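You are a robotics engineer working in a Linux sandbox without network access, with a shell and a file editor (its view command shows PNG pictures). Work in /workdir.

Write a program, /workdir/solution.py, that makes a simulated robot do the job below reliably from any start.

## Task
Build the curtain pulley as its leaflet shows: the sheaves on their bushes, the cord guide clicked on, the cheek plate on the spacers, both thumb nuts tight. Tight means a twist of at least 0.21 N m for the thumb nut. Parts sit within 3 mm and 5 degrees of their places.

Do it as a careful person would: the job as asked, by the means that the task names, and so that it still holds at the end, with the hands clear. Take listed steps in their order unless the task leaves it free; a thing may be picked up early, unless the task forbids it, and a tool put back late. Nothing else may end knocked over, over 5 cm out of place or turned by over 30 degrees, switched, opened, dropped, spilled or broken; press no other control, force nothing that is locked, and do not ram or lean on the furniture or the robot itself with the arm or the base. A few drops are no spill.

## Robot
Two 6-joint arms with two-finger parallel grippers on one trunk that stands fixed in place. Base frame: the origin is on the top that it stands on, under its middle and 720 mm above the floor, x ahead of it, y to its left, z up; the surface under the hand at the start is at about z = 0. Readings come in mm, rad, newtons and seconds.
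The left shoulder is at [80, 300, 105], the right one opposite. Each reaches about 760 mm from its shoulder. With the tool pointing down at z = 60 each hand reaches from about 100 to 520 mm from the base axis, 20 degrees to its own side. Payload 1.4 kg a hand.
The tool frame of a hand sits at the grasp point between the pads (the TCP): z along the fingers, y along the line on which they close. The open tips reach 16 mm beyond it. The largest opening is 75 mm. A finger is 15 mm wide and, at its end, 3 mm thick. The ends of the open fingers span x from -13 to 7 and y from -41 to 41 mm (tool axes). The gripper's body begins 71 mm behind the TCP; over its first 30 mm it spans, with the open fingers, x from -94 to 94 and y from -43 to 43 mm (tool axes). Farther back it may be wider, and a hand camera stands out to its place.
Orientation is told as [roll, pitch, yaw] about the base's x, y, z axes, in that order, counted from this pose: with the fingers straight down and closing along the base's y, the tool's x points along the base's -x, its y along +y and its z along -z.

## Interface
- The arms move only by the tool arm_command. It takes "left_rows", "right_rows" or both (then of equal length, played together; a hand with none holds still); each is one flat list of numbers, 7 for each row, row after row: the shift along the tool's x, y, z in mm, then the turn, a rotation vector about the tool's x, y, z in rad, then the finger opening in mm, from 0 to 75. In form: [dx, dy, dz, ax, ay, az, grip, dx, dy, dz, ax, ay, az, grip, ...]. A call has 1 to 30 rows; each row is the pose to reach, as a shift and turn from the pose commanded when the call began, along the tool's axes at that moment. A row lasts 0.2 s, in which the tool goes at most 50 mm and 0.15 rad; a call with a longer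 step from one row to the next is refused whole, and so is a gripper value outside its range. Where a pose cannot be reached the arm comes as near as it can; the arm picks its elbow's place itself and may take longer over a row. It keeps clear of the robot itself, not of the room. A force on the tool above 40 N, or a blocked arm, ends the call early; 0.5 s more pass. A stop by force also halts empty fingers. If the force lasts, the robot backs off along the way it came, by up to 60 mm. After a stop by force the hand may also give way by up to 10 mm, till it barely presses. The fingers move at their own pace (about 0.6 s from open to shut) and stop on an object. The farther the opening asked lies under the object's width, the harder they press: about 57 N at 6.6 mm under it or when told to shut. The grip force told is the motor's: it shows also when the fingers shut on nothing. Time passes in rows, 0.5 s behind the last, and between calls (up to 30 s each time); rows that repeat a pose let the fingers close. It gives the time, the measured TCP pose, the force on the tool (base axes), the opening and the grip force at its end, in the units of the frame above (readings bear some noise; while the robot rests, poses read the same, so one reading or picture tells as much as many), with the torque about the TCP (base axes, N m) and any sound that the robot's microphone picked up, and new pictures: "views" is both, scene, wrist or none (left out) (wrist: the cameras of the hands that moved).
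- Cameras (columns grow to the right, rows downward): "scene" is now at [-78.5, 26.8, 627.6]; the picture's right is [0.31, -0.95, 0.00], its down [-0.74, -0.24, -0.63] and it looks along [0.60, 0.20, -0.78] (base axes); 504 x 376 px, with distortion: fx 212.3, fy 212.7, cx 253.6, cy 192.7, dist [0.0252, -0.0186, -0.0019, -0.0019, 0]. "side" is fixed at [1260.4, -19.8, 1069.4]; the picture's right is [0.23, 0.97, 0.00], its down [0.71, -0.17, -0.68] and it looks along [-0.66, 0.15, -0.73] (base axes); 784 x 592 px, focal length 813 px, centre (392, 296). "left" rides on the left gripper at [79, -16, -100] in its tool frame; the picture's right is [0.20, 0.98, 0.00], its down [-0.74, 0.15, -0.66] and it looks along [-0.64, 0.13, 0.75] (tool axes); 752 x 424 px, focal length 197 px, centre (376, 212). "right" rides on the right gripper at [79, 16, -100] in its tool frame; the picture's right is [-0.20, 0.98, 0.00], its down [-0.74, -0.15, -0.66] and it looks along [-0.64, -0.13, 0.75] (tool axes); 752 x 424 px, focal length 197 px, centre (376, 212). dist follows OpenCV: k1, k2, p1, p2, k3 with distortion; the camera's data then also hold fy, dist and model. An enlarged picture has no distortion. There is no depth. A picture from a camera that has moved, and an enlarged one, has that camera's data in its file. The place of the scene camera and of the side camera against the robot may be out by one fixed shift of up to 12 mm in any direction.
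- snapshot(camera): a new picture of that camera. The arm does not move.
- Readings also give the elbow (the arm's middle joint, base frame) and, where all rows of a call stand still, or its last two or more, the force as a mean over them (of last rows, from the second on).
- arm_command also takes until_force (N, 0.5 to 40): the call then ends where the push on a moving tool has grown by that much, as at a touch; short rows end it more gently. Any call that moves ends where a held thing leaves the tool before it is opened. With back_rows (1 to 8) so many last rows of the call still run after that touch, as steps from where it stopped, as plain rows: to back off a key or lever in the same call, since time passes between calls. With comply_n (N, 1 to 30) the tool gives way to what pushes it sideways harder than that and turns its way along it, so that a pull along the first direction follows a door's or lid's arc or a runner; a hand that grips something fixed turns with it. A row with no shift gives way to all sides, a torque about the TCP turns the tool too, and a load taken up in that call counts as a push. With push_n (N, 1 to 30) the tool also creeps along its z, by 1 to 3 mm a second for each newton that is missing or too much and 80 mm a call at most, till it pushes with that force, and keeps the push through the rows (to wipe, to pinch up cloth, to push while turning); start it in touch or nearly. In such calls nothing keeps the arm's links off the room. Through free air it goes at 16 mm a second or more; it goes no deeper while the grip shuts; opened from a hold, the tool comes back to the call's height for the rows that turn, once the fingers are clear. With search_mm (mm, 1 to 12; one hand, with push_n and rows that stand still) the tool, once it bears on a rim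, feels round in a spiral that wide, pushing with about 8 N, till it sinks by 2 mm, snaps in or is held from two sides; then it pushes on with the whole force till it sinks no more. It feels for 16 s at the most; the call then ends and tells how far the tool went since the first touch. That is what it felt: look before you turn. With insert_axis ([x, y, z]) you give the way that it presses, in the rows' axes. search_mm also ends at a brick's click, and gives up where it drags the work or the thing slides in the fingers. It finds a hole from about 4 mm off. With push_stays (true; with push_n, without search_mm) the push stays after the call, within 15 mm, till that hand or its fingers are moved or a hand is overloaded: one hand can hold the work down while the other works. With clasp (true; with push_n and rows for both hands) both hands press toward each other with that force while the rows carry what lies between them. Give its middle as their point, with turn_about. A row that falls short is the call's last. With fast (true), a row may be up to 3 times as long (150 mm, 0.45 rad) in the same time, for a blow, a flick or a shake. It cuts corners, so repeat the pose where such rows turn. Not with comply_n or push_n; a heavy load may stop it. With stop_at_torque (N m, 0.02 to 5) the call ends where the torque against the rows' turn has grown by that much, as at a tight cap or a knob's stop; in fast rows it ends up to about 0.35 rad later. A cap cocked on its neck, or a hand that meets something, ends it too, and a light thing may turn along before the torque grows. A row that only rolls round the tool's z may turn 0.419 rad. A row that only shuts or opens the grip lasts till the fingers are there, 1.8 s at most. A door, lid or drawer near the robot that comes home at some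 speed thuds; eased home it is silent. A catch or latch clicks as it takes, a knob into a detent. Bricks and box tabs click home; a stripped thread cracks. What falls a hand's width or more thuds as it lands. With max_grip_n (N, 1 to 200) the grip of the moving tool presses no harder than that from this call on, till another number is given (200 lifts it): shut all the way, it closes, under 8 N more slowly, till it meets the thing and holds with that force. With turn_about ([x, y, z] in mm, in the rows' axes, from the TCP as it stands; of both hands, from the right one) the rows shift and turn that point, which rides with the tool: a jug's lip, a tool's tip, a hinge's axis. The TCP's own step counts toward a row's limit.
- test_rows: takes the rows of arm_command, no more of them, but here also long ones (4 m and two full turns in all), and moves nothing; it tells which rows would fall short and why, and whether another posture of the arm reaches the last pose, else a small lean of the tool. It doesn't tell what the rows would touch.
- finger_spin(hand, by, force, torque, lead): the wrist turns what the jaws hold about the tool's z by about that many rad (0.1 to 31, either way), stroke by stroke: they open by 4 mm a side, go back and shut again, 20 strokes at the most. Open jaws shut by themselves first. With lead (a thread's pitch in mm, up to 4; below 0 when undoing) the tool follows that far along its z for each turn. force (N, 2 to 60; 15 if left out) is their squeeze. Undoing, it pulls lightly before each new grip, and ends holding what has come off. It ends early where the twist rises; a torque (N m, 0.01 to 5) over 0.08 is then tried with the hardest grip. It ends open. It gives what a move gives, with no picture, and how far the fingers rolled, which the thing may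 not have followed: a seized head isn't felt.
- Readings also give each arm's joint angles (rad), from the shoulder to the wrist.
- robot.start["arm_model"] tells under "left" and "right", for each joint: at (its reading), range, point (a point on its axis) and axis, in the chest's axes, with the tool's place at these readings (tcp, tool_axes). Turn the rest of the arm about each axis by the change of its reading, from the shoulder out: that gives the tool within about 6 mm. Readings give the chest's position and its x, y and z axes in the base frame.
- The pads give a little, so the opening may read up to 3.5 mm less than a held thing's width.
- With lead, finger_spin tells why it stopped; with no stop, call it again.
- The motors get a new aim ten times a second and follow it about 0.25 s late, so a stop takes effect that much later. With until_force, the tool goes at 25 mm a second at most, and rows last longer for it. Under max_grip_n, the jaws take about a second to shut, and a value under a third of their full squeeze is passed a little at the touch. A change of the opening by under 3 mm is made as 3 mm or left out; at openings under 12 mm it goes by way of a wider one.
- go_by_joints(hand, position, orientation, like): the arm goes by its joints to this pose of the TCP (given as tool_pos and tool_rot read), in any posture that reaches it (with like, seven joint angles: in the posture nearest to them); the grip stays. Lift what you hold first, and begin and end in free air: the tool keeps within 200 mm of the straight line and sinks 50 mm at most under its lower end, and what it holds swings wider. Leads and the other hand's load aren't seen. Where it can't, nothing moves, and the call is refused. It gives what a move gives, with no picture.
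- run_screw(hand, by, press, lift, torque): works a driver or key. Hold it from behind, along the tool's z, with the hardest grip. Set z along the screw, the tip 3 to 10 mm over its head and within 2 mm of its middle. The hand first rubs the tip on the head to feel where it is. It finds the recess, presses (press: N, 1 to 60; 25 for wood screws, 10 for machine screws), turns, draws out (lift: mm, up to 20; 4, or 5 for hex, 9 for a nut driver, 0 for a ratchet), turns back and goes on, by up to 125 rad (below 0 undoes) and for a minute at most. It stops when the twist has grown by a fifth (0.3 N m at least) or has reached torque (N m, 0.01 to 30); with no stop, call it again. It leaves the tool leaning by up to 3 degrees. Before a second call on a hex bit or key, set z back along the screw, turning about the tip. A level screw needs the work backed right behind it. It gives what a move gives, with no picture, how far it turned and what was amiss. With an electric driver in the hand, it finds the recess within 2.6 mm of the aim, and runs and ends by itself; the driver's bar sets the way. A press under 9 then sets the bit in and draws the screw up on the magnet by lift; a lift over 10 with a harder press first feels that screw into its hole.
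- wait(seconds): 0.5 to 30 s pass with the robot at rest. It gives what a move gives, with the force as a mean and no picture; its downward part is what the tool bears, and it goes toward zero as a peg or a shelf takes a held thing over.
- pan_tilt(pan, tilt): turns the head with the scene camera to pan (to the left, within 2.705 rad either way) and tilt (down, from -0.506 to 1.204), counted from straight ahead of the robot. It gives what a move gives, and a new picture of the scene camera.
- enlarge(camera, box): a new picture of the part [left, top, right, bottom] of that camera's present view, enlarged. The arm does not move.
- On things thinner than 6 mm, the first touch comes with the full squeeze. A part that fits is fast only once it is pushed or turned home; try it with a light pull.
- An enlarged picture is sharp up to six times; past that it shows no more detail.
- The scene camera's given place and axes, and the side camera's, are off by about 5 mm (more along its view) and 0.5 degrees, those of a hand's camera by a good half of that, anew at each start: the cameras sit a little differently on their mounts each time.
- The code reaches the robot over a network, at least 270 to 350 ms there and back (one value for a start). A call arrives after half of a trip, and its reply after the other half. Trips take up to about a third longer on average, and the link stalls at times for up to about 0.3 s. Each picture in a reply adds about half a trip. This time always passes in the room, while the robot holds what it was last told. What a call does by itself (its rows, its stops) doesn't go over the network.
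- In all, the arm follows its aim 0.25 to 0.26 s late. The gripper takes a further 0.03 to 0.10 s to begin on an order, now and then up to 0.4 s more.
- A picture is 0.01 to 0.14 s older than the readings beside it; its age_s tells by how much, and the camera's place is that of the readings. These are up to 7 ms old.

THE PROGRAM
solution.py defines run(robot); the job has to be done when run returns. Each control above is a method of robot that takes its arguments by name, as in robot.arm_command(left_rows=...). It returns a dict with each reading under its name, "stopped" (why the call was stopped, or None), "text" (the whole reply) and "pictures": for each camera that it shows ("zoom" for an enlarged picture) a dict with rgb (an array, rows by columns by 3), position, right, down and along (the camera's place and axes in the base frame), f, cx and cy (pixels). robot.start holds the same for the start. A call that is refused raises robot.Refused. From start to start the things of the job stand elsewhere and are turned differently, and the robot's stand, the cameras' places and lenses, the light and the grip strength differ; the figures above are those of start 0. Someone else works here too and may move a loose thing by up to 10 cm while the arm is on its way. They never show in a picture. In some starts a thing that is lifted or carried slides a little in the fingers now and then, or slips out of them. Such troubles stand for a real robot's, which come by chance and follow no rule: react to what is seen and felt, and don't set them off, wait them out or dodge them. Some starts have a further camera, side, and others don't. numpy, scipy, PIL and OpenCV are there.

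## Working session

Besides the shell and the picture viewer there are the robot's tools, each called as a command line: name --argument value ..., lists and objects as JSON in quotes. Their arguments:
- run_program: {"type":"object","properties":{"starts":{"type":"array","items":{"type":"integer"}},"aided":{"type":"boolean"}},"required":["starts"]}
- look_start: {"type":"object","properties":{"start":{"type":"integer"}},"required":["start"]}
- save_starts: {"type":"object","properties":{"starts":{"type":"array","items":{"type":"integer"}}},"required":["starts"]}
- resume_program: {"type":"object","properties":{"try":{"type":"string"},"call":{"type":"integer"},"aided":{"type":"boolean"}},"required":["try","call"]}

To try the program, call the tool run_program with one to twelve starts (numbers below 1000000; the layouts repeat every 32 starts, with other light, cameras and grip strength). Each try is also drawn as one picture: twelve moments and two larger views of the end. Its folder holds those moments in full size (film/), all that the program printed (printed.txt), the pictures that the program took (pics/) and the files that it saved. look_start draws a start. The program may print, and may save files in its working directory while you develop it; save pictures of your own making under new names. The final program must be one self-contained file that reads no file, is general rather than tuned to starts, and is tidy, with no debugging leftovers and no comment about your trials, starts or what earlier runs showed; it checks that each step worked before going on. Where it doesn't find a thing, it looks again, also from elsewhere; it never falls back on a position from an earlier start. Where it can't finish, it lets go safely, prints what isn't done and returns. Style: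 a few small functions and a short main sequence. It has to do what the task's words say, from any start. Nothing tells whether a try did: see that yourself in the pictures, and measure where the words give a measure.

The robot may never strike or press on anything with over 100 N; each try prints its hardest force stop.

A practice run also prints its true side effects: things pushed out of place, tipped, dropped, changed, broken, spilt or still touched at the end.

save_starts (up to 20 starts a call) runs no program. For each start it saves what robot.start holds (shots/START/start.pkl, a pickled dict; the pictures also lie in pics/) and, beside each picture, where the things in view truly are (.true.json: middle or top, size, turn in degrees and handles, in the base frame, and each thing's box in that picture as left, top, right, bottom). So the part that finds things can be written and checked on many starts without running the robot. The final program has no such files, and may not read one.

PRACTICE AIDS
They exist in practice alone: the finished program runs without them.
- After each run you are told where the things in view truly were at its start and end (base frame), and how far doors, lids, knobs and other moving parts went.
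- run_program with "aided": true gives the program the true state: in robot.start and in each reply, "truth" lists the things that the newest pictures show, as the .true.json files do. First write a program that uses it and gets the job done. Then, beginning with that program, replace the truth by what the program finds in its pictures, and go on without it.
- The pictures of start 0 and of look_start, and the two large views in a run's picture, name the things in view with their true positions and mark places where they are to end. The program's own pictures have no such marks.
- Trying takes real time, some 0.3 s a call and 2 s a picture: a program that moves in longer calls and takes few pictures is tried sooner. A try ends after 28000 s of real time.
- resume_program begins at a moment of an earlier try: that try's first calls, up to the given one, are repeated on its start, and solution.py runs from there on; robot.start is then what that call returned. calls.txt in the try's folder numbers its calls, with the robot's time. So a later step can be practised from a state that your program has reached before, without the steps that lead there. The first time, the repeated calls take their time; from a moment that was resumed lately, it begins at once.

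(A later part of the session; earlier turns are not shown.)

```bash
cd /workdir; cat src/f_arm.py src/g_plan.py
```

```text
OPEN = 75.0
STRETCHED = 0.9  # an elbow that is straighter than this sets the hand down poorly
DOUBT = 20.0  # mm of extra room that an arm keeps until its errors are known
FINGER = np.array([(-62, -61, 28), (-12.9, -26.5, 7.8), (15.2, -7.7, 3.1)])  # z, back edge's x and thickness
FOOT = Shape(rods=[(0, 0, 45, 0, 120)])
ARM_BALLS = ([(1, 0, 0, z, 48) for z in np.linspace(40, UPPER, 6)]
             + [(2, -58 * s, 0, FORE - 238 * s, 46) for s in np.linspace(0, 1, 7)]
             + [(3, 0, 0, 70, 40), (3, -45, 0, 70, 40), (5, 0, 0, 35, 37), (5, 0, 0, 62, 37)]
             + [(6, x, y, -84, 20) for x in (-78, -55, -32, -10) for y in (-28, 0, 28)]
             + [(6, -89, y, -72, 6) for y in (-39, 0, 39)])


@functools.lru_cache(None)
def hand_shape(gap):
    """The gripper at an opening, in the tool's frame."""
    lines, hulls = [], [corners((-94, -45, -130), (6, 45, -62))]
    for flip in ((1, 1, 1), (1, -1, 1)):
        slices = [corners((back, 0, z), (5.6, thickness, z)) for z, back, thickness in FINGER]
        edges = [(5.2, 3.2, 14.4), (5.7, 7.75, -12.9), (5.9, 22.9, -49)], [(5.2, 0.2, 15.3), (-7.7, 0, 14), (-46, 0, -41)]
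        lines += [(edge + EY * gap / 2) * flip for edge in edges]
        hulls += [(a + b + EY * gap / 2) * flip for a, b in zip(slices, slices[1:])]
    return Shape(lines=lines, hulls=hulls, step=0.5)


@functools.lru_cache(None)
def body_balls(side, gap):
    """Balls that fill an arm, each as its link, its place on that link and its radius."""
    balls = ARM_BALLS + [(6, 79 - 16 * k, (3 * k - 16) * side, -100 - 5 * k, 10 if k else 15) for k in range(5)]
    for z in (13.7, 10, 5, -1, -8, -16, -26, -38, -52):
        back, r = np.interp(z, FINGER[:, 0], FINGER[:, 1]), np.interp(z, FINGER[:, 0], FINGER[:, 2]) / 2
        balls += [(6, x, s * (gap / 2 + r), z, r) for s in (-1, 1) for x in np.linspace(back + r, 5.6 - r, 4)]
    return np.array(balls)


@functools.lru_cache(None)
def link_shape(side, link):
    """A rough hull round one link of an arm."""
    balls = body_balls(side, OPEN) * (1, 1, 1, 1, 0.7)
    return Shape(hulls=[[p for _, *middle, r in balls[balls[:, 0] == link] for p in corners(middle - r, middle + r)]])


class Arm:
    """An arm with its hand camera. Poses are true ones: errors holds how they differ from the readings."""

    def __init__(self, robot, name):
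        self.robot, self.name, self.side = robot, name, 1 if name == "left" else -1
        self.reply, self.lens = robot.start, View(robot.start["pictures"][name])
        self.told_mount = self.mount = inv(self.reading()) @ self.lens.told
        self.errors, self.doubt, self.troubles = np.zeros(18), DOUBT, []
        self.aim, self.gap, self.load, self.heard = self.reading(), OPEN, None, ""

    def value(self, name):
        return np.array(self.reply[f"{self.name}_{name}"])

    def reading(self):
        return pose(self.value("tool_pos"), Rotation.from_euler("xyz", self.value("tool_rot")).as_matrix() @ DOWN)

    def angles(self):
        return joints(self.side, self.reading())

    def offsets(self, errors):
        """The errors as joint offsets, a move of the arm's foot and a move of the tool."""
        foot = pose((60, 300 * self.side, 0))
        return (errors[:6], foot @ pose(errors[6:9], turn(errors[9:12])) @ inv(foot),
                pose(errors[12:15], turn(errors[15:])))

    def chain(self, q, errors=None):
        bias, foot, tip = self.offsets(self.errors if errors is None else errors)
        chain = foot @ np.array(links(self.side, q + bias))
        chain[-1] = chain[-1] @ tip
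        return chain

    def tool(self):
        return self.chain(self.angles())[-1]

    def solve(self, T):
        bias, foot, tip = self.offsets(self.errors)
        return joints(self.side, inv(foot) @ T @ inv(tip)) - bias

    def follow(self, path, pace=1.0, touching=False, **options):
        """Go through a list of joint angles, by straight lines of the tool. Returns why the arm stopped, if it did.

        The way is counted from where the tool is, or with touching, from where it was last told to be, so that the
        soft arm pushes by as much as the goal lies beyond what it touches.
        """
        poses = [self.aim if touching else self.reading()]
        for q in path:
            A, B = poses[-1], links(self.side, q)[-1]
            count = int(max(norm(B[:3, 3] - A[:3, 3]) / 45, norm(turn_of(inv(A) @ B)) / 0.135) / pace) + 1
            poses += [blend(A, B, (k + 1) / count) for k in range(count)]
        for first in range(1, len(poses), 30):
            steps = [inv(poses[first - 1]) @ T for T in poses[first:first + 30]]
            rows = [float(x) for D in steps for x in (*D[:3, 3], *turn_of(D), self.gap)]
            self.reply = self.robot.arm_command(**{f"{self.name}_rows": rows}, **options)
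            self.heard += self.reply["text"]
            if self.reply["stopped"]:
                self.aim = self.reading()
                return self.reply["stopped"]
        self.aim = poses[-1]
        return None

    def push(self, *poses, force=0, pace=0.1, **options):
        """Go through poses in touch with something, and bear down with a force besides: one for all, or one for each."""
        path = zip(map(self.solve, poses), np.broadcast_to(force, len(poses)))
        return self.follow([q + give(self.side, q, -EZ * newtons) for q, newtons in path], pace, True, **options)

    def is_stretched(self, T):
        return self.solve(T)[2] < STRETCHED

    def move(self, T, within=None, **options):
        """Move straight to a pose; with within, go on correcting until the tool is that near, or far out, nearly so.

        A stretched arm overshoots, so over a short way it is told only a share of what is left.
        """
        stretched, coarse = self.is_stretched(T), np.interp(self.solve(T)[2], (0.45, 0.8, 1.3), (4, 1.8, 1))
        for _ in range(8 if stretched else 4):
            share = 0.55 if stretched and norm(self.tool()[:3, 3] - T[:3, 3]) < 25 else 1
            stopped = self.follow([self.solve(blend(self.tool(), T, share))], **options)
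            if stopped or within is None or norm(self.tool()[:3, 3] - T[:3, 3]) < within * coarse:
                break
        return stopped

    def grip(self, gap):
        self.gap = float(min(gap, OPEN))
        self.follow([joints(self.side, self.aim)] * 2, touching=True)
        return self.value("finger_gap")

    def hand(self):
        """The gripper's shape and pose as it hides things."""
        return hand_shape(round(float(self.value("finger_gap")), 1)), self.tool()

    def body(self):
        """The shapes and poses of the whole arm as it hides things."""
        chain = self.chain(self.angles())
        return [(FOOT, chain[0])] + [(link_shape(self.side, link), chain[link]) for link in (1, 2, 3, 5, 6)]

    def look(self, place, radius):
        """An enlarged view from the hand's camera of a ball around a place."""
        self.lens.camera = self.tool() @ self.mount
        reach = radius * self.lens.f / norm(place - self.lens.camera[:3, 3])
        half = self.lens.size / 2 * np.clip(reach * 2 / self.lens.size[1], 1 / 6, 1)
        middle = np.clip(self.lens.project(place), half, self.lens.size - half)
        box = [int(a) for a in (*(middle - half), *(middle + half))]
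        return View(self.robot.enlarge(camera=self.name, box=box)["pictures"]["zoom"], self.lens.camera)


TILTS = (0, 10, -10, 20, -20, 28, -28, 35, -35, 42, -42, 48, -48, 53, 56)
LEANS = (0, 14, -14, 26, -26, 42, -42, 57, -57)
HOVER = 35.0
# The arm's own foot, the other arm and the mast, as posts: x, y toward the arm's side, height, and the distance to keep.
POSTS = ((60, 300, 105, 56), (60, -300, 350, 50), (0, 0, 250, 45))
# hold: the part's pose in the open hand; start and end: the tool's poses.
Carry = collections.namedtuple("Carry", "cost thing arm hold start end")
NO_CARRY = Carry(np.inf, None, None, None, None, None)


def cheapest(options):
    return min(options, key=lambda option: option[0])


def backed(T, height):
    """The tool's pose drawn up by a height, and back as well where it is tilted."""
    return shifted(T, height * (EZ - T[:3, 2] * (1, 1, 0)))


def alike(kind):
    """The turns about its z that make no difference to holding or fitting a part."""
    return [yawed(a) for a in np.arange(0, 2 * np.pi - 0.01, np.pi if is_bar(kind) else np.pi / 12)]


def in_range(q, margin=0.03):
    return np.all((q > LIMITS[:, 0] + margin) & (q < LIMITS[:, 1] - margin))


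def clearance(arm, q, obstacles, gap, load=None):
    """How far the arm at q, and the load (a kind of part and its pose in the hand), stay from the top and the obstacles."""
    balls, chain = body_balls(arm.side, round(float(gap))), arm.chain(q)
    frames = chain[balls[:, 0].astype(int)]
    points, radii = np.einsum("nij,nj->ni", frames[:, :3, :3], balls[:, 1:4]) + frames[:, :3, 3], balls[:, 4]
    apart = np.array([norm(points - np.clip(points, (x, y * arm.side, 0), (x, y * arm.side, top))) - radii - keep
                      for x, y, top, keep in POSTS])
    apart = min(apart[0, balls[:, 0] > 2].min(), apart[1:].min())
    room = min(40, (points[:, 2] - radii + 10 * (radii < 4)).min(), max(apart / 4, apart - 30))
    if load:
        carried = apply(chain[-1] @ load[1], load[0].shape.points[::len(load[0].shape.points) // 40])
        points, radii = np.vstack([points, carried]), np.r_[radii, np.zeros(len(carried))]
        room = min(room, carried[:, 2].min())
    for shape, T in obstacles:
        local = apply(inv(T), points)
        if (norm(local) - radii).min() < shape.radius + room + arm.doubt:
            room = min(room, (shape.distance(local) - radii).min() - arm.doubt)
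    return room


def route(arm, goal, obstacles):
    """Joint angles that lead round the obstacles to a goal, with more room the farther the hand is from both ends.

    The longer the search takes, the less room it asks for.
    """
    start, gap, widening = arm.angles(), arm.value("finger_gap"), 50
    ends = [(q, clearance(arm, q, obstacles, gap, arm.load) - 1) for q in (start, goal)]

    def between(a, b, step):
        return np.linspace(a, b, int(np.abs(b - a).max() / step) + 2)[1:]

    def free(a, b):
        return all(in_range(q, -0.03) and clearance(arm, q, obstacles, gap, arm.load)
                   >= min(25, *(room + widening * np.abs(q - end).max() for end, room in ends))
                   for q in RANDOM.permutation(between(a, b, 0.035)))

    def raised(q, by):
        return q - np.array([0, 0.4, 0.7, -0.3, 0, 0]) * by

    trees = [[[q]] + [[q, raised(q, by)] for by in (0.15, 0.3, 0.6) if free(q, raised(q, by))] for q in (start, goal)]
    pairs = sorted(itertools.product(*trees), key=lambda pair: len(pair[0]) + len(pair[1]))
    for attempt in range(1500):
        for out, back in pairs:
            if free(out[-1], back[-1]):
                path = out + back[::-1]
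                return [q for a, b in zip(path, path[1:]) for q in between(a, b, 0.06)]
        aim = np.clip(start + (goal - start) * RANDOM.random() + RANDOM.normal(0, 0.5, 6), *LIMITS.T)
        grown, other = trees[attempt % 2], trees[1 - attempt % 2]
        near = min(grown, key=lambda branch: norm(branch[-1] - aim))
        new, pairs = near + [near[-1] + (aim - near[-1]) * min(1, RANDOM.uniform(0.2, 0.7) / norm(aim - near[-1]))], []
        widening *= 0.998
        if free(near[-1], new[-1]):
            grown.append(new)
            pairs = [(new, min(other, key=lambda branch: norm(branch[-1] - new[-1])))[::-1 if attempt % 2 else 1]]
    arm.troubles.append(goal)
    raise Failure("no free way for the arm")


def way_out(arm, T, obstacles):
    """The shift that lifts the hand from T: up and back, unless another way leaves it and its load more room."""
    def room(way):
        path = [arm.solve(shifted(T, way * s)) for s in (0.25, 0.5, 0.75, 1)]
        return sum(min(clearance(arm, q, obstacles, gap, arm.load), 25) - 10 * max(STRETCHED - q[2], 0) - 50 * (not in_range(q, 0))
                   for q in path)

    back, gap = backed(T, HOVER)[:3, 3] - T[:3, 3], arm.value("finger_gap")
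    other = max(circle(EZ * HOVER, 20)[::5], key=room)
    return other if room(other) > room(back) + 12 else back


def tool_axes(tilt, lean=0):
    """The tool closing along y, tilted about that line with its fingers toward x, and leaning out of it (degrees)."""
    return turn(-EY * np.radians(tilt)) @ turn(EX * np.radians(lean)) @ DOWN


def holds(thing, rough):
    """The ways to hold a thing, cheapest first: a cost and its pose in the hand. Rough ones are askew or off centre."""
    kind, rest = thing.kind, thing.rest
    upright, spare = thing.upright, max(kind.size[0] / 2 - 30, 0)
    leans = LEANS if rough and upright and (is_bar(kind) or rest.width < kind.size[2]) else (0,)
    offsets = np.linspace(-spare, spare, 5) if rough and spare else (0,)
    options = []
    for tilt, lean, offset, half_turn in itertools.product(TILTS, leans, offsets, (0,) if upright else (0, np.pi)):
        axes = turn(EZ * half_turn) @ tool_axes(tilt, lean)
        lowest, slope = (np.array([(5.2, 0, 15.4), (-7.7, 0, 14.2)]) @ axes[2]).min(), abs(axes[2, 1])
        stretch = max(abs(tilt) - 42, 0) * 0.4
        place = apply(rest.T, (offset, 0, kind.size[2] / 2)) - axes @ (-2, 0, 7 + stretch)
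        place[2] = max(rest.tips + stretch, 0.5 - thing.stance[2, 3] + slope * (rest.width / 2 + 9)) - lowest
        if slope * rest.width < (11.5 if abs(lean) > 50 else 8.1):
            cost = (tilt / 14) ** 2 + abs(lean) * rest.width / 72 + abs(offset) / 12
            options.append((cost, inv(pose(place, axes)) @ rest.T))
    return sorted(options, key=lambda option: option[0])


def squared(kind, hold):
    """A part's pose in the hand once the pads have turned its sides flat to them and centred it."""
    axes = hold[:3, :3].T
    side = max(axes, key=lambda axis: abs(axis[1])) if is_bar(kind) else unit(EY - axes[2] * axes[2, 1])
    flat = pose(axes=turn(np.cross(side, EY) * np.sign(side[1]))) @ hold
    return shifted(flat, -EY * middle_of(kind, flat)[1])


def best_pose(arm, poses, obstacles, gap, above, load=None):
    """The cheapest of the tool poses that the arm can come down to from above(pose): its cost and the pose."""
    options = []
    for T in poses:
        q = arm.solve(T)
        if in_range(q) and in_range(high := arm.solve(above(T))):
            slack = min(np.min([q, high] - LIMITS[:, 0]), np.min(LIMITS[:, 1] - [q, high]))
            unlucky = sum(np.exp(-norm((q - other) / (0.3, 0.3, 0.3, 0.5, 0.5, 1.2)) ** 2) for other in arm.troubles)
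            options.append((20 * max(0.2 - slack, 0) + 75 * max(STRETCHED - q[2], 0) ** 2 + abs(q[5]) * 0.5 + 8 * unlucky, T, q, high))
    best = (np.inf, None)
    for cost, T, q, high in sorted(options, key=lambda option: option[0]):
        if cost < best[0]:
            room = min(clearance(arm, q, obstacles, gap), clearance(arm, high, obstacles, gap, load))
            if room > 0.5:
                best = cheapest([best, (cost + max(30 / (room + 1) - 30 / 11, 0), T)])
    return best


def plan_carry(bench, thing, goals, above, rough=False, limit=np.inf):
    """The cheapest way under a limit to carry a thing to one of some poses."""
    obstacles, width, best = bench.obstacles(thing), thing.rest.width, NO_CARRY._replace(cost=limit)
    alikes = [thing.stance @ S @ thing.rest.T for S in (alike(thing.kind) if thing.upright else [np.eye(4)])]
    for (cost, hold), arm in itertools.product(holds(thing, rough), bench.arms):
        if cost < best.cost:
            fetch, start = best_pose(arm, alikes @ inv(hold), obstacles, min(width + 18, OPEN), lambda T: backed(T, HOVER))
            if cost + fetch < best.cost:
                held = squared(thing.kind, hold)
                bring, end = best_pose(arm, goals @ inv(held), obstacles, width + 8, above, (thing.kind, held))
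                best = cheapest([best, Carry(cost + fetch + bring, thing, arm, hold, start, end)])
    return best if best.arm else NO_CARRY


def plan_seating(bench, thing, seat):
    """The cheapest way to carry a thing straight to its seat."""
    goals = [bench.frame @ pose(seat.place) @ S for S in alike(seat.kind)]
    return plan_carry(bench, thing, goals, lambda T: shifted(T, EZ * (max(seat.entry + 14, 64) - seat.place[2])), limit=40)


def foot_near(place):
    return np.array([60, np.copysign(300, place[1]), 0])


def free_spots(bench, thing, toward):
    """Places on the top with room for a thing and a hand, in easy reach of the arms nearest to it and to a goal."""
    grid = np.array([(x, y, 0) for x in range(140, 560, 20) for y in range(-460, 461, 20)], float)
    room = np.min([shape.distance(apply(inv(T), grid + EZ * z)) for z in (3, 7, 19)
                   for shape, T in bench.obstacles(thing)], 0) - thing.kind.size[0] / 2
    cost = np.maximum(70 - room, 0) / 10 + 100 * (room < 18) + norm(grid - thing.T[:3, 3]) / 400
    for place in (thing.T[:3, 3], toward):
        cost += np.maximum(np.abs(norm(grid - foot_near(place)) - 330) - 60, 0) / 15
    spots = []
    for place in grid[np.argsort(cost)]:
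        if len(spots) < 8 and all(norm(place - spot) > 65 for spot in spots):
            spots.append(place)
    return spots


def landings(kind, rest, spot, askew):
    """The poses in which a part may be let go at a spot, to end in a rest; with askew, also leaning ones.

    A round part is laid on its side only with its top toward an arm, from where it can be stood up.
    """
    leans = [(EX * 0.52 if is_bar(kind) else EY * 0.35) * k for k in ((0, 1, -1) if askew else (0,))]
    turns = (0,) if rest is kind.rests[0] else (0, np.pi)
    leaning = [pose(axes=turn(lean)) @ rest.T @ yawed(a) for lean in leans for a in turns]
    grounded = [shifted(T, -EZ * apply(T, kind.shape.points)[:, 2].min()) for T in leaning]
    poses = [yawed(a, spot) @ T for T in grounded for a in np.arange(0, 2 * np.pi, np.pi / 12)]
    return [T for T in poses if is_bar(kind) or abs(rest.T[2, 2]) > 0.99 or T[:3, 2] @ unit(foot_near(spot) - spot) > -0.1]


def plan_staging(bench, thing, seat):
    """The cheapest way to set a thing down where it lies better for its seat: both carries' cost, the first, and its rest."""
    kind, best = thing.kind, (np.inf, NO_CARRY, None)
    upright, lying, inverted = [(0, False), (0, True)], [(0, True), (1, False)], [(1, True)]
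    for number, askew in (upright, lying, inverted)[round(1 - thing.rest.T[2, 2])]:
        rest = kind.rests[number]
        for spot in free_spots(bench, thing, apply(bench.frame, seat.place)):
            goals = landings(kind, rest, spot, askew)
            first = plan_carry(bench, thing, goals, lambda T: backed(T, HOVER), True, min(best[0], 65))
            if first.arm:
                moved = Thing(kind, rest, first.end @ squared(kind, first.hold))
                then = copy.copy(bench)
                then.loose = [moved if other is thing else other for other in bench.loose]
                best = cheapest([best, (first.cost + min(plan_seating(then, moved, seat).cost, 50), first, rest)])
        if best[1].arm:
            break
    return best


def plan_fetch(bench, things, seat):
    """The next carry toward a seat for one of some things, and the rest that it leaves it in; None if it goes all the way."""
    carry = cheapest(plan_seating(bench, thing, seat) for thing in things)
    if carry.cost > 9:
        cost, first, rest = cheapest(plan_staging(bench, thing, seat) for thing in things)
        if cost + 5 < 1.5 * carry.cost:
            return first, rest
    return carry, None


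def swung(bench, end):
    """The bench as it will be once one end of the leaflet is pushed back."""
    then, pivot = copy.copy(bench), pose((-120 * end, 96, 0))
    leaflet = bench.fixtures[LEAFLET] @ pivot @ yawed(0.18 * end) @ inv(pivot)
    then.fixtures = {**bench.fixtures, LEAFLET: leaflet, BEHIND: leaflet}
    return then


def plan_nudge(bench, end):
    """The arm and the poses from and to which its shut fingers push one end of the leaflet back, low on its face."""
    leaflet, options = bench.fixtures[LEAFLET], []
    tips, stroke = apply(leaflet, (150 * end, 0, 25)), leaflet[:3, 1] * 63
    poses = [pose(tips, turn(EZ * a) @ tool_axes(tilt)) @ pose((0, 0, -15)) for tilt in TILTS for a in np.arange(0, 6.2, 0.2)]
    others = [(shape, T) for shape, T in bench.obstacles() if shape is not LEAFLET]
    for arm in bench.arms:
        clear = [T for T in poses if clearance(arm, arm.solve(T), bench.obstacles(), 0) > 7]
        options.append((*best_pose(arm, clear, others, 0, lambda T: shifted(T, stroke)), arm))
    _, start, arm = cheapest(options)
    if start is None:
        raise Failure("no hand can push the leaflet back")
    return arm, start, shifted(start, stroke)
```

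```bash
cd /workdir; cat src/h_work.py src/w_main.py
```

```text
PARKED = np.array([1.9, 0.15, 0.8, 1.45, 0, 0])
TOP = np.array([(x, y, 10) for x in range(-20, 861, 20) for y in range(-640, 641, 20) if np.hypot(x - 60, abs(y) - 300) < 780])


class Bench:
    """The arms and all that is known of the things round them."""

    def __init__(self, robot):
        self.robot, self.arms = robot, [Arm(robot, name) for name in ("right", "left")]
        self.frame, self.fixtures, self.made_way = None, {MAST: np.eye(4)}, False
        self.loose, self.seated, self.misses = [], [], []

    def parts(self, *without):
        return ([(thing.kind.shape, thing.T) for thing in self.loose if thing not in without]
                + [(seat.kind.shape, self.frame @ pose(seat.place)) for seat in self.seated])

    def obstacles(self, *without):
        return list(self.fixtures.items()) + [(FRAME, self.frame)] * (self.frame is not None) + self.parts(*without)

    def bodies(self):
        return [link for arm in self.arms for link in arm.body()]

    def missing(self):
        """The kind of each part that is still needed and not known to lie anywhere."""
        kinds = [seat.kind for seat in STEPS if seat not in self.seated]
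        for thing in self.loose:
            if thing.kind in kinds:
                kinds.remove(thing.kind)
        return kinds

    def go(self, arm, q, *without):
        stopped = arm.follow(route(arm, q, self.obstacles(*without)), pace=0.65)
        if stopped:
            raise Failure(f"the {arm.name} arm was stopped: {stopped}")

    def park(self, *arms):
        for arm in arms:
            goal = PARKED * (arm.side, 1, 1, 1, 1, 1)
            if np.abs(arm.angles() - goal).max() > 0.15:
                self.go(arm, goal)

    def travel(self, arm, T, *without):
        self.park(*[other for other in self.arms if other is not arm])
        self.go(arm, arm.solve(T), *without)


def scene_view(bench, pan, places, times):
    lens = View(bench.robot.pan_tilt(pan=pan, tilt=1.0)["pictures"]["scene"])
    return panorama(bench.robot, "scene", lens, places, times)


def look_for_leaflet(bench):
    """The leaflet's pose in a wide view of the scene camera."""
    for pan in (0, -0.4, 0.4):
        leaflet = find_leaflet(scene_view(bench, pan, TOP[:1], 1), bench.bodies())
        if leaflet is not None:
            return leaflet
    raise Failure("the leaflet is not to be seen")


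def rise(bench):
    """Find the leaflet, and lift both hands away from it and over its height."""
    bench.fixtures[LEAFLET] = look_for_leaflet(bench)
    for arm in bench.arms:
        path = [arm.angles()]
        while len(path) < 15 and clearance(arm, path[-1], bench.obstacles(), OPEN) < 35:
            steps = [path[-1] + 0.03 * np.r_[unit(np.array(way)), 0, 0, 0] for way in itertools.product((-1, 0, 1), repeat=3)]
            path.append(max(steps, key=lambda q: clearance(arm, q, bench.obstacles(), OPEN)))
        arm.follow(path)
        bench.go(arm, np.r_[path[-1][0], PARKED[1:]])
    bench.fixtures[BEHIND] = bench.fixtures[LEAFLET]


def take_in(bench, view, others, farthest=np.inf):
    """Add the missing parts that a view shows to the loose ones, the clearest first."""
    masks, others = colour_masks(view), others + [(shape, T) for shape, T in bench.obstacles() if shape is not REST]
    found = [fit for kind in {kind.name: kind for kind in bench.missing()}.values()
             for fit in find_parts(view, masks, kind, bench.frame, others)
             if norm(fit[0].middle - view.camera[:3, 3]) < farthest]
    for thing, _ in sorted(found, key=lambda fit: -fit[1]):
        apart = all(shape.distance(apply(inv(T), [thing.middle]))[0] > 4 for shape, T in bench.parts())
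        if apart and thing.kind in bench.missing() and sum(norm(thing.middle - miss) < 8 for miss in bench.misses) < 2:
            bench.loose.append(thing)
            if thing.stance[2, 3] == BATTENS:
                bench.fixtures[REST] = levelled(thing.stance)


def survey(bench):
    """Find the frame and the loose parts with the scene camera. Returns which places of the top it showed."""
    built = functools.reduce(lambda shape, seat: shape.joined(seat.kind.shape, seat.place), bench.seated, FRAME)
    for pan in (0, 0.4, -0.4):
        view = scene_view(bench, pan, TOP, 5)
        frame = find_frame(view, built, bench.frame)
        if frame is not None:
            break
    else:
        raise Failure("the frame is not to be seen")
    view.camera = shifted(view.camera, -EZ * frame[2, 3])
    if bench.frame is not None and norm(frame[:2, 3] - bench.frame[:2, 3]) > 10:
        for arm in bench.arms:
            arm.errors, arm.doubt = np.zeros(18), DOUBT
    bench.frame, bodies = levelled(frame), bench.bodies()
    leaflet, _ = refine([view], LEAFLET, look_for_leaflet(bench), UPRIGHT, bodies, 20)
    bench.fixtures[LEAFLET] = bench.fixtures[BEHIND] = levelled(leaflet)
    known, bench.loose = bench.loose, []
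    hiding = bodies + [(shape, T) for shape, T in bench.obstacles() if shape is not REST]
    take_in(bench, view, bodies)
    for thing in known:
        if thing.kind in bench.missing() and not shows(view, np.array([thing.middle]), hiding)[0]:
            bench.loose.append(thing)
    return shows(view, TOP, hiding)


def lookouts(bench, arm, count):
    """Poses of a hand, high over the top and in free air, each with its joint angles and its camera's view."""
    found, obstacles = [], bench.obstacles()
    for _ in range(count):
        q = RANDOM.uniform((-1.3, -0.4, 0.9, 0.3, -0.5, -2), (1.3, 1.3, 2.2, 1.45, 0.5, 2))
        T, lens = arm.chain(q)[-1], copy.copy(arm.lens)
        lens.camera = T @ arm.mount
        if 120 < T[2, 3] < 300 and T[2, 2] < -0.6 and clearance(arm, q, obstacles, OPEN) > 35:
            found.append((q, T, lens))
    return found


def explore(bench, shown):
    """Look for missing parts with the hands' cameras, first near a missed one and out of the scene camera's sight."""
    wanted = np.where(shown, 0.1, 1.0) * np.exp(-(norm(TOP - bench.frame[:3, 3]) / 480) ** 6)
    for place in bench.misses[-1:]:
        wanted *= 1 + 20 * (norm(TOP - place) < 130)
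    for shape, T in bench.obstacles():
        wanted *= shape.distance(apply(inv(T), TOP)) > 5
    options = []
    for arm in bench.arms:
        for _, T, lens in lookouts(bench, arm, 600):
            near = shows(lens, TOP, [(hand_shape(OPEN), T)] + bench.obstacles()) & (norm(TOP - lens.camera[:3, 3]) < 430)
            options.append((arm, T, near))
    for _ in range(10):
        if not bench.missing():
            break
        arm, T, near = max(options, key=lambda option: wanted @ option[2])
        arm.grip(OPEN)
        bench.travel(arm, T)
        arm.lens.camera = arm.tool() @ arm.mount
        take_in(bench, panorama(bench.robot, arm.name, arm.lens, TOP[near], 2.5), [arm.hand()], 500)
        wanted[near] *= 0.05


def frame_viewpoints(bench, arm, count):
    """Tool poses, far apart and in a short round, from which the hand's camera sees most of the frame."""
    options = [(q, T) for q, T, lens in lookouts(bench, arm, 12000)
               if np.all(np.abs(lens.project(bench.frame[:3, 3]) - lens.centre + (0, 45)) < (70, 45))
               and norm(lens.camera[:3, 3] - bench.frame[:3, 3]) < 380]
    if len(options) < count:
        raise Failure(f"the {arm.name} hand finds no place to look at the frame from")
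    chosen = [min(options, key=lambda option: norm(option[1][:3, 3] - bench.frame[:3, 3]))]
    while len(chosen) < count:
        chosen.append(max(options, key=lambda option: min(norm((option[0] - q) * (2, 1, 1, 1, 1, 0.5)) for q, _ in chosen)))
    return [T for _, T in chosen[:1] + sorted(chosen[1:], key=lambda option: option[0][5])]


def fit_errors(arm, sightings):
    """The arm's errors that best explain where the tool truly was at some joint angles."""
    spread = np.repeat([0.04, 0.04, 12, 0.015, 0.7, 0.004], 3)

    def misfit(x):
        gaps = [inv(T) @ arm.chain(q, x * spread)[-1] for q, T in sightings]
        return np.concatenate([np.r_[D[:3, 3] / 0.5, turn_of(D) / 0.002] for D in gaps] + [x])

    return least_squares(misfit, arm.errors / spread, loss="soft_l1", f_scale=2).x * spread


def tune(bench, arm):
    """Learn where the camera sits from a look at the fingers, and the arm's errors from looks at the frame."""
    arm.grip(OPEN)
    looks, mounts, sightings = [], [], []
    for T in frame_viewpoints(bench, arm, 6):
        bench.travel(arm, T)
        shape, tool = arm.hand()
        if len(mounts) < 2:
            view = arm.look(apply(tool, (0, 0, -5)), 58)
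            seen, score = best_fit(view, shape, [tool], 12, [5, 5, 5, 0.003, 0.003, 0.003], level=False)
            mounts.append((score, inv(seen) @ view.camera))
            arm.mount = max(mounts, key=lambda mount: mount[0])[1]
        looks.append((arm.angles(), arm.look(bench.frame[:3, 3], 135)))
        sightings = []
        for q, view in looks:
            tool = arm.chain(q)[-1]
            view.camera = tool @ arm.mount
            others = [(shape, tool)] + bench.parts()
            F, score = refine([view], FRAME, bench.frame, LOOSE, others, 6)
            if score < 0.8:
                guesses = [bench.frame @ pose(axes=turn(v)) for v in RANDOM.normal(0, 0.04, (40, 3))]
                F, score = best_fit(view, FRAME, guesses, 70, LOOSE, others, level=False, reach=8, keep=6)
            if score > 0.75:
                sightings.append((q, bench.frame @ inv(F) @ tool))
        arm.errors = fit_errors(arm, sightings)
    if sum(norm(arm.chain(q)[-1][:3, 3] - T[:3, 3]) < 3 for q, T in sightings) < 4:
        arm.errors = np.zeros(18)
        raise Failure(f"the {arm.name} hand's camera did not make out the frame")
    arm.doubt = 0


def withdraw(bench):
    """Lift the hands out from among the things, the empty ones open, and park the arms."""
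    for arm in bench.arms:
        if arm.load and arm.grip(0) < 10:
            arm.load = None
        if arm.tool()[2, 3] < 95:
            if not arm.load:
                arm.grip(max(arm.gap, arm.value("finger_gap") + 10))
            arm.move(backed(arm.tool(), HOVER), pace=0.4)
    bench.park(*bench.arms)


def take_stock(bench):
    """Find out afresh where everything is, and be ready with both hands empty."""
    if LEAFLET not in bench.fixtures:
        rise(bench)
    withdraw(bench)
    shown = survey(bench)
    for arm in bench.arms:
        if arm.load:
            put_aside(bench, arm)
    for arm in bench.arms:
        if arm.doubt:
            tune(bench, arm)
    return shown


def do_step(bench, seat):
    """Seat one part. After any trouble, take stock and go on from how things then are."""
    for arm in bench.arms:
        arm.heard = ""
    for attempt in range(7):
        try:
            there = False
            if attempt or bench.frame is None:
                shown = take_stock(bench)
                there = attempt and seat.kind in bench.missing() and settle(bench, come_over(bench, seat, 10).arm, seat)
                if not there:
                    explore(bench, shown)
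            if not (there or settle(bench, put_on(bench, seat), seat)):
                raise Failure(f"the {seat.kind.name} is not seen on its pins")
            if seat.kind is NUT:
                tighten(bench, seat)
            return bench.seated.append(seat)
        except Failure as trouble:
            print(f"Trouble: {trouble}.")
            for arm in bench.arms:
                arm.troubles.append(arm.angles())
    raise Failure(f"the {seat.kind.name} could not be fitted")


def run(robot):
    bench = Bench(robot)
    try:
        for seat in STEPS:
            do_step(bench, seat)
        print("The pulley is built.")
    except (Failure, robot.Refused) as trouble:
        print(f"Stopped: {trouble}. Not done: {', '.join(seat.kind.name for seat in STEPS if seat not in bench.seated)}.")
    with contextlib.suppress(Failure, robot.Refused):
        for arm in bench.arms:
            if arm.load and arm.grip(0) > 10:
                put_aside(bench, arm)
        if bench.frame is not None:
            withdraw(bench)
```

```bash
cd /workdir; cat src/i_hands.py
```

```text
def look_at(arm, kind, T, margin):
    return arm.look(middle_of(kind, T), kind.size[0] * 0.4 + margin + 6)


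def close_on(arm, kind, rest, T):
    """Grip a part that is seen at T."""
    if not -6 < arm.grip(0) - rest.width < 12:
        raise Failure(f"the {kind.name} is not in the hand")
    arm.load = (kind, squared(kind, inv(arm.tool()) @ T))


def see_thing(bench, arm, thing, guess):
    """Measure the pose of a loose thing from close by. None if it is not as expected, but is seen round about."""
    kind, middle = thing.kind, middle_of(thing.kind, guess)
    spread = [4, 4, 4, 0.008, 0.008, 0.1 if kind.period or not thing.upright else 0.001]
    angles = (0,) if thing.upright or is_bar(kind) else (0, 0.2, -0.2, 0.4, -0.4)
    guesses = [G for a in angles for G in variants(kind, yawed(a, middle) @ shifted(guess, -middle))]
    view, others = look_at(arm, kind, guess, 14), [arm.hand()] + bench.obstacles(thing)
    found, _ = best_fit(view, kind.shape, guesses, 14, spread, others, level=False, keep=5)
    near, _ = refine([view], kind.shape, guess, spread, others, 2.5)
    T, score = polish(view, kind.shape, [found, near], spread, others)
    if score > 0.62:
        return T
    bench.loose.remove(thing)
    bench.misses.append(thing.middle)
    take_in(bench, arm.look(middle, 120), [arm.hand()], 300)
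    if kind in bench.missing():
        raise Failure(f"the {kind.name} is not where it was")
    return None


def pick(bench, carry):
    """Look at a thing from close by, grip it and lift it. False if it lies too differently for that carry.

    A stretched arm falls short of its readings, so it looks again from straight above, and comes down by small steps.
    """
    thing, arm, kind, target = carry.thing, carry.arm, carry.thing.kind, carry.start
    stretched = arm.is_stretched(target)
    arm.grip(thing.rest.width + 18)
    bench.travel(arm, backed(target, HOVER))
    for _ in range(3 if stretched else 1):
        T = see_thing(bench, arm, thing, target @ carry.hold)
        if T is None:
            return False
        target = T @ yawed(0 if is_bar(kind) else heading(inv(T) @ target @ carry.hold)) @ inv(carry.hold)
        if norm(turn_of(inv(carry.start) @ target)) > 0.2 or norm(target[:3, 3] - carry.start[:3, 3]) > 35:
            bench.loose[bench.loose.index(thing)] = Thing(kind, thing.rest, T, thing.stance[2, 3])
            return False
        if not in_range(arm.solve(target), 0):
            raise Failure(f"the {kind.name} is out of this hand's reach")
        arm.move(shifted(target, EZ * 20) if stretched else backed(target, 22), 1.5)
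    for step in [shifted(target, EZ * height) for height in range(15, 0, -3)] if stretched else [backed(target, 8)]:
        arm.move(step)
    arm.move(target, 1.0)
    if norm(arm.tool()[:3, 3] - target[:3, 3]) > 6:
        raise Failure(f"the hand does not come to rest at the {kind.name}")
    close_on(arm, kind, thing.rest, T)
    bench.loose.remove(thing)
    arm.move(shifted(target, way_out(arm, carry.start, bench.obstacles())), 8, pace=0.5)
    return True


def see_load(bench, arm):
    """Measure how the part sits in the hand. Returns the view."""
    (kind, hold), (fingers, tool) = arm.load, arm.hand()
    view, others = look_at(arm, kind, tool @ hold, 12), [(fingers, tool)] + bench.obstacles()
    spread = [3, 0.7, 3, 0.01, 0.05, 0.01] if kind is not NUT else [3, 0.7, 3, 0.03, 0.05, 0.05]
    T, _ = refine([view], kind.shape, tool @ hold, spread, others, 2.5, tool[:3, :3])
    T, score = polish(view, kind.shape, [tool @ hold, T], spread, others, tool[:3, :3])
    if score < 0.72:
        guesses = [G for a in np.arange(-0.6, 0.61, 0.1) for G in variants(kind, tool @ pose(axes=turn(EY * a)) @ hold)]
        slid, _ = best_fit(view, kind.shape, guesses, 12, spread, others, False, keep=5, axes=tool[:3, :3])
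        slid, other = polish(view, kind.shape, [slid], spread, others, tool[:3, :3])
        T, score = (slid, other) if other > score + 0.05 else (T, score)
    if score < 0.55 or arm.value("finger_gap") < 10:
        raise Failure(f"the {kind.name} is not seen in the hand")
    arm.load = (kind, inv(tool) @ T)
    return view


def see_seat(bench, arm, seat, views, others):
    """Measure the pose of a seat from where the hand is."""
    views, others = [arm.look(apply(bench.frame, seat.place), 90)] + views, [arm.hand()] + bench.parts() + others
    spread = [4, 4, 4, 0.02, 0.02, 0.02]
    frame, score = refine(views, FRAME, bench.frame, spread, others, 3)
    if score < 0.7:
        guesses = [bench.frame @ yawed(a) for a in np.linspace(-0.2, 0.2, 15)]
        frame, _ = best_fit(views[0], FRAME, guesses, 25, LOOSE, others, False, 4, 5)
        frame, score = refine(views, FRAME, frame, spread, others, 2)
    if score < 0.6:
        raise Failure("the frame is not where it was")
    if norm(frame[:2, 3] - bench.frame[:2, 3]) > 6 or abs(heading(inv(bench.frame) @ frame)) > 0.04:
        bench.frame = levelled(frame)
    return frame @ pose(seat.place)


def sight(bench, arm, seat):
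    """The pose that the held part is to have in its seat, and how far above that it is."""
    view = see_load(bench, arm)
    held = arm.tool() @ arm.load[1]
    place = see_seat(bench, arm, seat, [view], [(seat.kind.shape, held)])
    local = inv(place) @ held
    angle = np.round(heading(local) / np.pi) * np.pi if is_bar(seat.kind) else heading(local)
    return place @ yawed(angle), local[2, 3]


def swayed(arm, goal, height, side=0.0, tilt=0.0, lane=0.0):
    """The tool's pose that holds the part over its goal: shifted and tilted toward one finger, and shifted across that."""
    toward = unit(arm.tool()[:3, 1] * (1, 1, 0))
    across = np.cross(EZ, toward)
    return pose(apply(goal, EZ * height) + toward * side + across * lane, turn(across * tilt) @ goal[:3, :3]) @ inv(arm.load[1])


def line_up(bench, arm, seat, rim):
    """Bring the held part just over its pins. Returns the pose that it is to have in its seat."""
    goal, height = sight(bench, arm, seat)
    for above in (10, 3, 3)[bool(height < rim + 12):]:
        arm.move(swayed(arm, goal, rim + above), 1.0)
        goal, height = sight(bench, arm, seat)
        if above == 3 and norm((inv(goal) @ arm.tool() @ arm.load[1])[:2, 3]) < 1:
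            break
    return goal


def enter(bench, arm, seat):
    """Start the held part on its pins: straight, or else tilted and slid to and fro over them till its bore catches."""
    rim = seat.entry - seat.place[2]
    sweep = [(3, 1), (0, 1), (-3, 1), (-6, 1), (-4, 0), (-3, -1), (0, -1), (3, -1), (6, -1), (4, 0)]
    for lanes in ((0, 2, -2), (1, -1, 3, -3), (0, -2, 2)):
        goal = line_up(bench, arm, seat, rim)
        for lane in (None,) * (seat.kind.shape is not SHEAVE) + lanes:
            if lane is None:
                arm.push(*[swayed(arm, goal, rim + z) for z in (2, -2, -5)], force=(0, 0, 2), pace=0.05)
            else:
                path = [swayed(arm, goal, rim - 1, side, 0.13 * tilt, lane) for side, tilt in sweep]
                arm.push(swayed(arm, goal, rim + 2, 3, 0.13, lane), *path, swayed(arm, goal, rim - 3),
                         force=[0] + [3] * (len(path) + 1), pace=0.4)
            goal, height = sight(bench, arm, seat)
            if height < rim - 3:
                return goal, height
        arm.push(swayed(arm, goal, rim + 6))
    raise Failure(f"the {seat.kind.name} did not go on")


def has_clicked(bench):
    return any(sound in arm.heard for arm in bench.arms for sound in ("snap", "click"))


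def is_down(bench, seat, height, slack):
    """Whether a part at a height over its seat is as far down as pushing gets it. The guide has to have clicked."""
    return height < slack + THREAD * (seat.kind is NUT) and (has_clicked(bench) or seat.kind is not GUIDE)


def turn_over(bench, arm):
    """Lift the guide off its pegs and lay it on its side, so that it is next stood on its other face."""
    arm.push(arm.tool(), pace=0.2)
    arm.move(shifted(arm.tool(), EZ * 45), pace=0.2)
    arm.load = (GUIDE, arm.load[1] @ pose(EZ * GUIDE.size[2], turn(EX * np.pi)))
    put_aside(bench, arm, GUIDE.rests[1:])


def work_down(bench, arm, seat, goal, height):
    """Slide the held part down its pins; where it sticks, rock it under a growing push. Returns whether it stays on.

    The guide looks the same either way up but clicks only one way: if the hardest push brings no click, it is taken off.
    """
    depth, hold, forces = THREAD * (seat.kind is NUT), arm.load[1], [0, 2, 5, 8, 11, 14, 17, 21, 25, 29, 33]
    rocking = [(0, 0)] + [(0, 1), (-1, 1), (-1, 0), (0, -1), (1, -1), (1, 0)] * 2 + [(0, 0)]
    try:
        while forces:
            before, share = height, np.clip((height - depth) / 5, 0, 1)
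            if forces[0]:
                arm.push(*[swayed(arm, goal, height - 3, 6 * share * side, 0.11 * share * tilt) for side, tilt in rocking],
                         force=forces[0], pace=0.5)
            if not forces[0] or (share == 1 and seat.kind.shape is not SHEAVE):
                arm.push(arm.tool(), swayed(arm, goal, depth - 3), pace=0.12, until_force=6)
            elif forces[0] > 15:
                arm.push(arm.tool(), pace=0.3)
            goal, height = sight(bench, arm, seat)
            if is_down(bench, seat, height, 1.0) or norm(turn_of(inv(hold) @ arm.load[1])[:2]) > 0.1:
                break
            if height > before - 2 or not forces[0]:
                forces.pop(0)
    except Failure:
        let_go(arm)
        raise
    if seat.kind is GUIDE and len(forces) < 3 and height < 3 and not has_clicked(bench):
        turn_over(bench, arm)
        return False
    let_go(arm)
    return True


def let_go(arm):
    """Stop pushing, open the fingers and draw back."""
    arm.push(arm.tool(), pace=0.2)
    arm.grip(arm.value("finger_gap") + 10)
    arm.load = None
    tool = arm.tool()
    arm.push(tool @ pose((0, 0, -18)), backed(tool, HOVER), pace=0.3)


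def see_seated(bench, arm, seat):
    """The pose of a seat, and that of the part on its pins or None, as seen from the open hand."""
    kind, T = seat.kind, bench.frame @ pose(seat.place)
    view = look_at(arm, kind, T, 20)
    place = see_seat(bench, arm, seat, [], [(kind.shape, T)])
    heights = np.arange(0, seat.entry - seat.place[2] + 1, 3)
    others = [arm.hand(), (FRAME, place @ inv(pose(seat.place)))] + bench.parts()
    spread = [1, 1, 3, 0.03, 0.03, 0.1 if kind is NUT else 0.005]
    fits = [best_fit(view, kind.shape, variants(kind, place @ pose(EZ * z)), 2.5, spread, others, False, 1.5, 1) for z in heights]
    T, _ = max(fits, key=lambda fit: fit[1] - norm((inv(place) @ fit[0])[:2, 3]) / 25)
    T, score = polish(view, kind.shape, [T], spread, others)
    return place, T if score > 0.6 and norm((inv(place) @ T)[:2, 3]) < 5 else None


def come_over(bench, seat, height):
    """Bring an open hand over a part that is at a height on its pins. Returns the carry by which it would hold it."""
    rest = seat.kind.rests[0]
    carry = plan_seating(bench, Thing(seat.kind, rest, bench.frame @ pose(seat.place), seat.place[2] + height), seat)
    if carry.arm is None:
        raise Failure(f"there is no room to take the {seat.kind.name} on its pins")
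    carry.arm.grip(rest.width + 14)
    bench.travel(carry.arm, backed(carry.start, HOVER + 10))
    return carry


def settle(bench, arm, seat):
    """See that a part is down on its pins; if it is not, take it again and work it down. False if it is not there."""
    place, T = see_seated(bench, arm, seat)
    for _ in range(4):
        if T is None:
            return False
        local = inv(place) @ T
        if is_down(bench, seat, local[2, 3], 1.8) and local[2, 2] > np.cos(0.07):
            return True
        carry = come_over(bench, seat, local[2, 3])
        arm = carry.arm
        place, T = see_seated(bench, arm, seat)
        if T is not None:
            level = pose(T[:3, 3], (carry.start @ carry.hold)[:3, :3])
            T = T @ yawed(0 if is_bar(seat.kind) else heading(inv(T) @ level))
            for height, within in ((22, 1.5), (0, 1.0)):
                arm.move(backed(level @ inv(carry.hold), height), within, pace=0.4)
            close_on(arm, seat.kind, seat.kind.rests[0], T)
            if not work_down(bench, arm, seat, *sight(bench, arm, seat)):
                return False
            place, T = see_seated(bench, arm, seat)
    raise Failure(f"the {seat.kind.name} does not go down")


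def set_down(bench, arm, end, rest):
    """Set the held part down on the top, where the tool at end holds it, to lie in a rest."""
    kind, hold = arm.load
    bench.travel(arm, backed(end, HOVER))
    with contextlib.suppress(Failure):
        see_load(bench, arm)
    low = shifted(end, -EZ * apply(end @ arm.load[1], kind.shape.points)[:, 2].min())
    for height in (8, 0):
        arm.move(backed(low, height), 1.5, pace=0.3)
    if arm.tool()[2, 3] > low[2, 3] + 8:
        raise Failure(f"the {kind.name} does not get down to the top")
    let_go(arm)
    bench.loose.append(Thing(kind, rest, end @ hold))


def put_aside(bench, arm, rests=None):
    """Set the held part down wherever there is room, in the first of some rests that the hand can give it."""
    (kind, hold), near = arm.load, np.array([300, 150 * arm.side, 0])
    for rest in rests or kind.rests:
        spots = free_spots(bench, Thing(kind, rest, pose(near)), near)
        ends = [best_pose(arm, landings(kind, rest, spot, rests is not None) @ inv(hold), bench.obstacles(), rest.width + 10,
                          lambda T: backed(T, HOVER), arm.load) for spot in spots]
        _, end = cheapest((cost + k / 2, T) for k, (cost, T) in enumerate(ends))
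        if end is not None:
            return set_down(bench, arm, end, rest)
    raise Failure(f"there is no room to put the {kind.name} down")


def make_way(bench, end):
    """Slide one end of the leaflet back, by less than it may be out of place, and see how things then stand."""
    arm, start, finish = plan_nudge(bench, end)
    bench.park(*bench.arms)
    arm.grip(0)
    bench.travel(arm, backed(start, HOVER))
    arm.move(start, 3, pace=0.5)
    arm.move(finish, pace=0.15, until_force=15)
    bench.fixtures, bench.made_way = swung(bench, end).fixtures, True
    arm.move(backed(start, 2 * HOVER), pace=0.5)
    bench.park(arm)
    survey(bench)


def fetch(bench, seat):
    """Pick up a part for a seat and return the carry to it. First make room for the hand, or lay the part better, if need be."""
    for _ in range(8):
        things = [thing for thing in bench.loose if thing.kind is seat.kind]
        if not things:
            bench.misses.clear()
            raise Failure(f"no {seat.kind.name} is to be found")
        carry, rest = plan_fetch(bench, things, seat)
        end = np.sign(apply(inv(bench.fixtures[LEAFLET]), things[0].middle)[0])
        if carry.cost > 22 and not bench.made_way and plan_fetch(swung(bench, end), things, seat)[0].cost < carry.cost - 4:
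            make_way(bench, end)
        elif carry.arm is None:
            bench.misses += [thing.middle for thing in things]
            raise Failure(f"no hand can bring the {seat.kind.name} to its seat")
        elif pick(bench, carry):
            if rest is None:
                return carry
            set_down(bench, carry.arm, carry.end, rest)
    raise Failure(f"the {seat.kind.name} never lies well enough to be brought to its seat")


def put_on(bench, seat):
    """Fetch a part and put it on its pins. Returns the arm that did it."""
    for _ in range(3):
        carry = fetch(bench, seat)
        bench.travel(carry.arm, shifted(carry.end, EZ * (max(seat.entry + 14, 64) - seat.place[2])))
        if work_down(bench, carry.arm, seat, *enter(bench, carry.arm, seat)):
            return carry.arm
    raise Failure(f"the {seat.kind.name} does not click on")


def plan_strokes(bench, seat):
    """The arm, the hold and the headings of the longest clockwise stroke that turns a nut on its stud."""
    place, obstacles, options = bench.frame @ pose(seat.place), bench.obstacles(), []
    angles = np.arange(2 * np.pi, -2 * np.pi, -0.13)
    for (cost, hold), arm in itertools.product(holds(Thing(NUT, NUT.rests[0], place, seat.place[2]), False)[:11], bench.arms):
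        free = [best_pose(arm, [place @ yawed(a) @ inv(hold)], obstacles, 42, lambda T: backed(T, HOVER))[0] < 12 for a in angles]
        for ok, run in itertools.groupby(zip(free, angles), lambda pair: pair[0]):
            stroke = [a for _, a in run][1:-1]
            if ok and len(stroke) > 4:
                options.append((cost + 100 / min(len(stroke), 25), arm, hold, stroke[max(len(stroke) - 25, 0) // 2:][:25]))
    if not options:
        raise Failure("no hand can turn the thumb nut")
    return cheapest(options)[1:]


def twist(arm, path, stride):
    """Turn the held nut along a path, by strides while it runs freely. Returns how far along it got, and the torque."""
    done, torque = 0, 0.0
    while done < len(path) - 1 and torque < TIGHT:
        ahead = path[done + 1:done + 1 + (stride if torque < 0.16 else 1)]
        arm.push(*ahead, force=3, pace=1)
        done, torque = done + len(ahead), arm.value("ft_torque")[2]
    return done, torque


def tighten(bench, seat):
    """Screw a nut down, stroke by stroke, until it is tight."""
    arm, hold, angles = plan_strokes(bench, seat)
    advance = (angles[0] - angles[-1]) / (2 * np.pi) * PITCH
    arm.grip(42)
    bench.travel(arm, backed(bench.frame @ yawed(angles[0], seat.place + EZ * THREAD) @ inv(hold), HOVER))
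    for _ in range(int(THREAD / advance) + 8):
        place, T = see_seated(bench, arm, seat)
        if T is None:
            raise Failure("the thumb nut is not seen on its stud")
        height = (inv(place) @ T)[2, 3]
        path = [place @ yawed(a, EZ * max(height - 1, 0)) @ inv(hold) for a in angles]
        arm.move(path[0], 1.5, pace=0.5)
        arm.grip(0)
        done, torque = twist(arm, path, len(path) if height - advance > 1.7 else 2)
        arm.push(arm.tool(), pace=0.5)
        arm.grip(42)
        if torque >= TIGHT and height - advance < 2.5:
            return arm.move(backed(arm.tool(), HOVER), pace=0.5)
        arm.push(*[shifted(T, EZ * 2) for T in path[done::-1]], pace=1)
    raise Failure("the thumb nut does not come tight")
```

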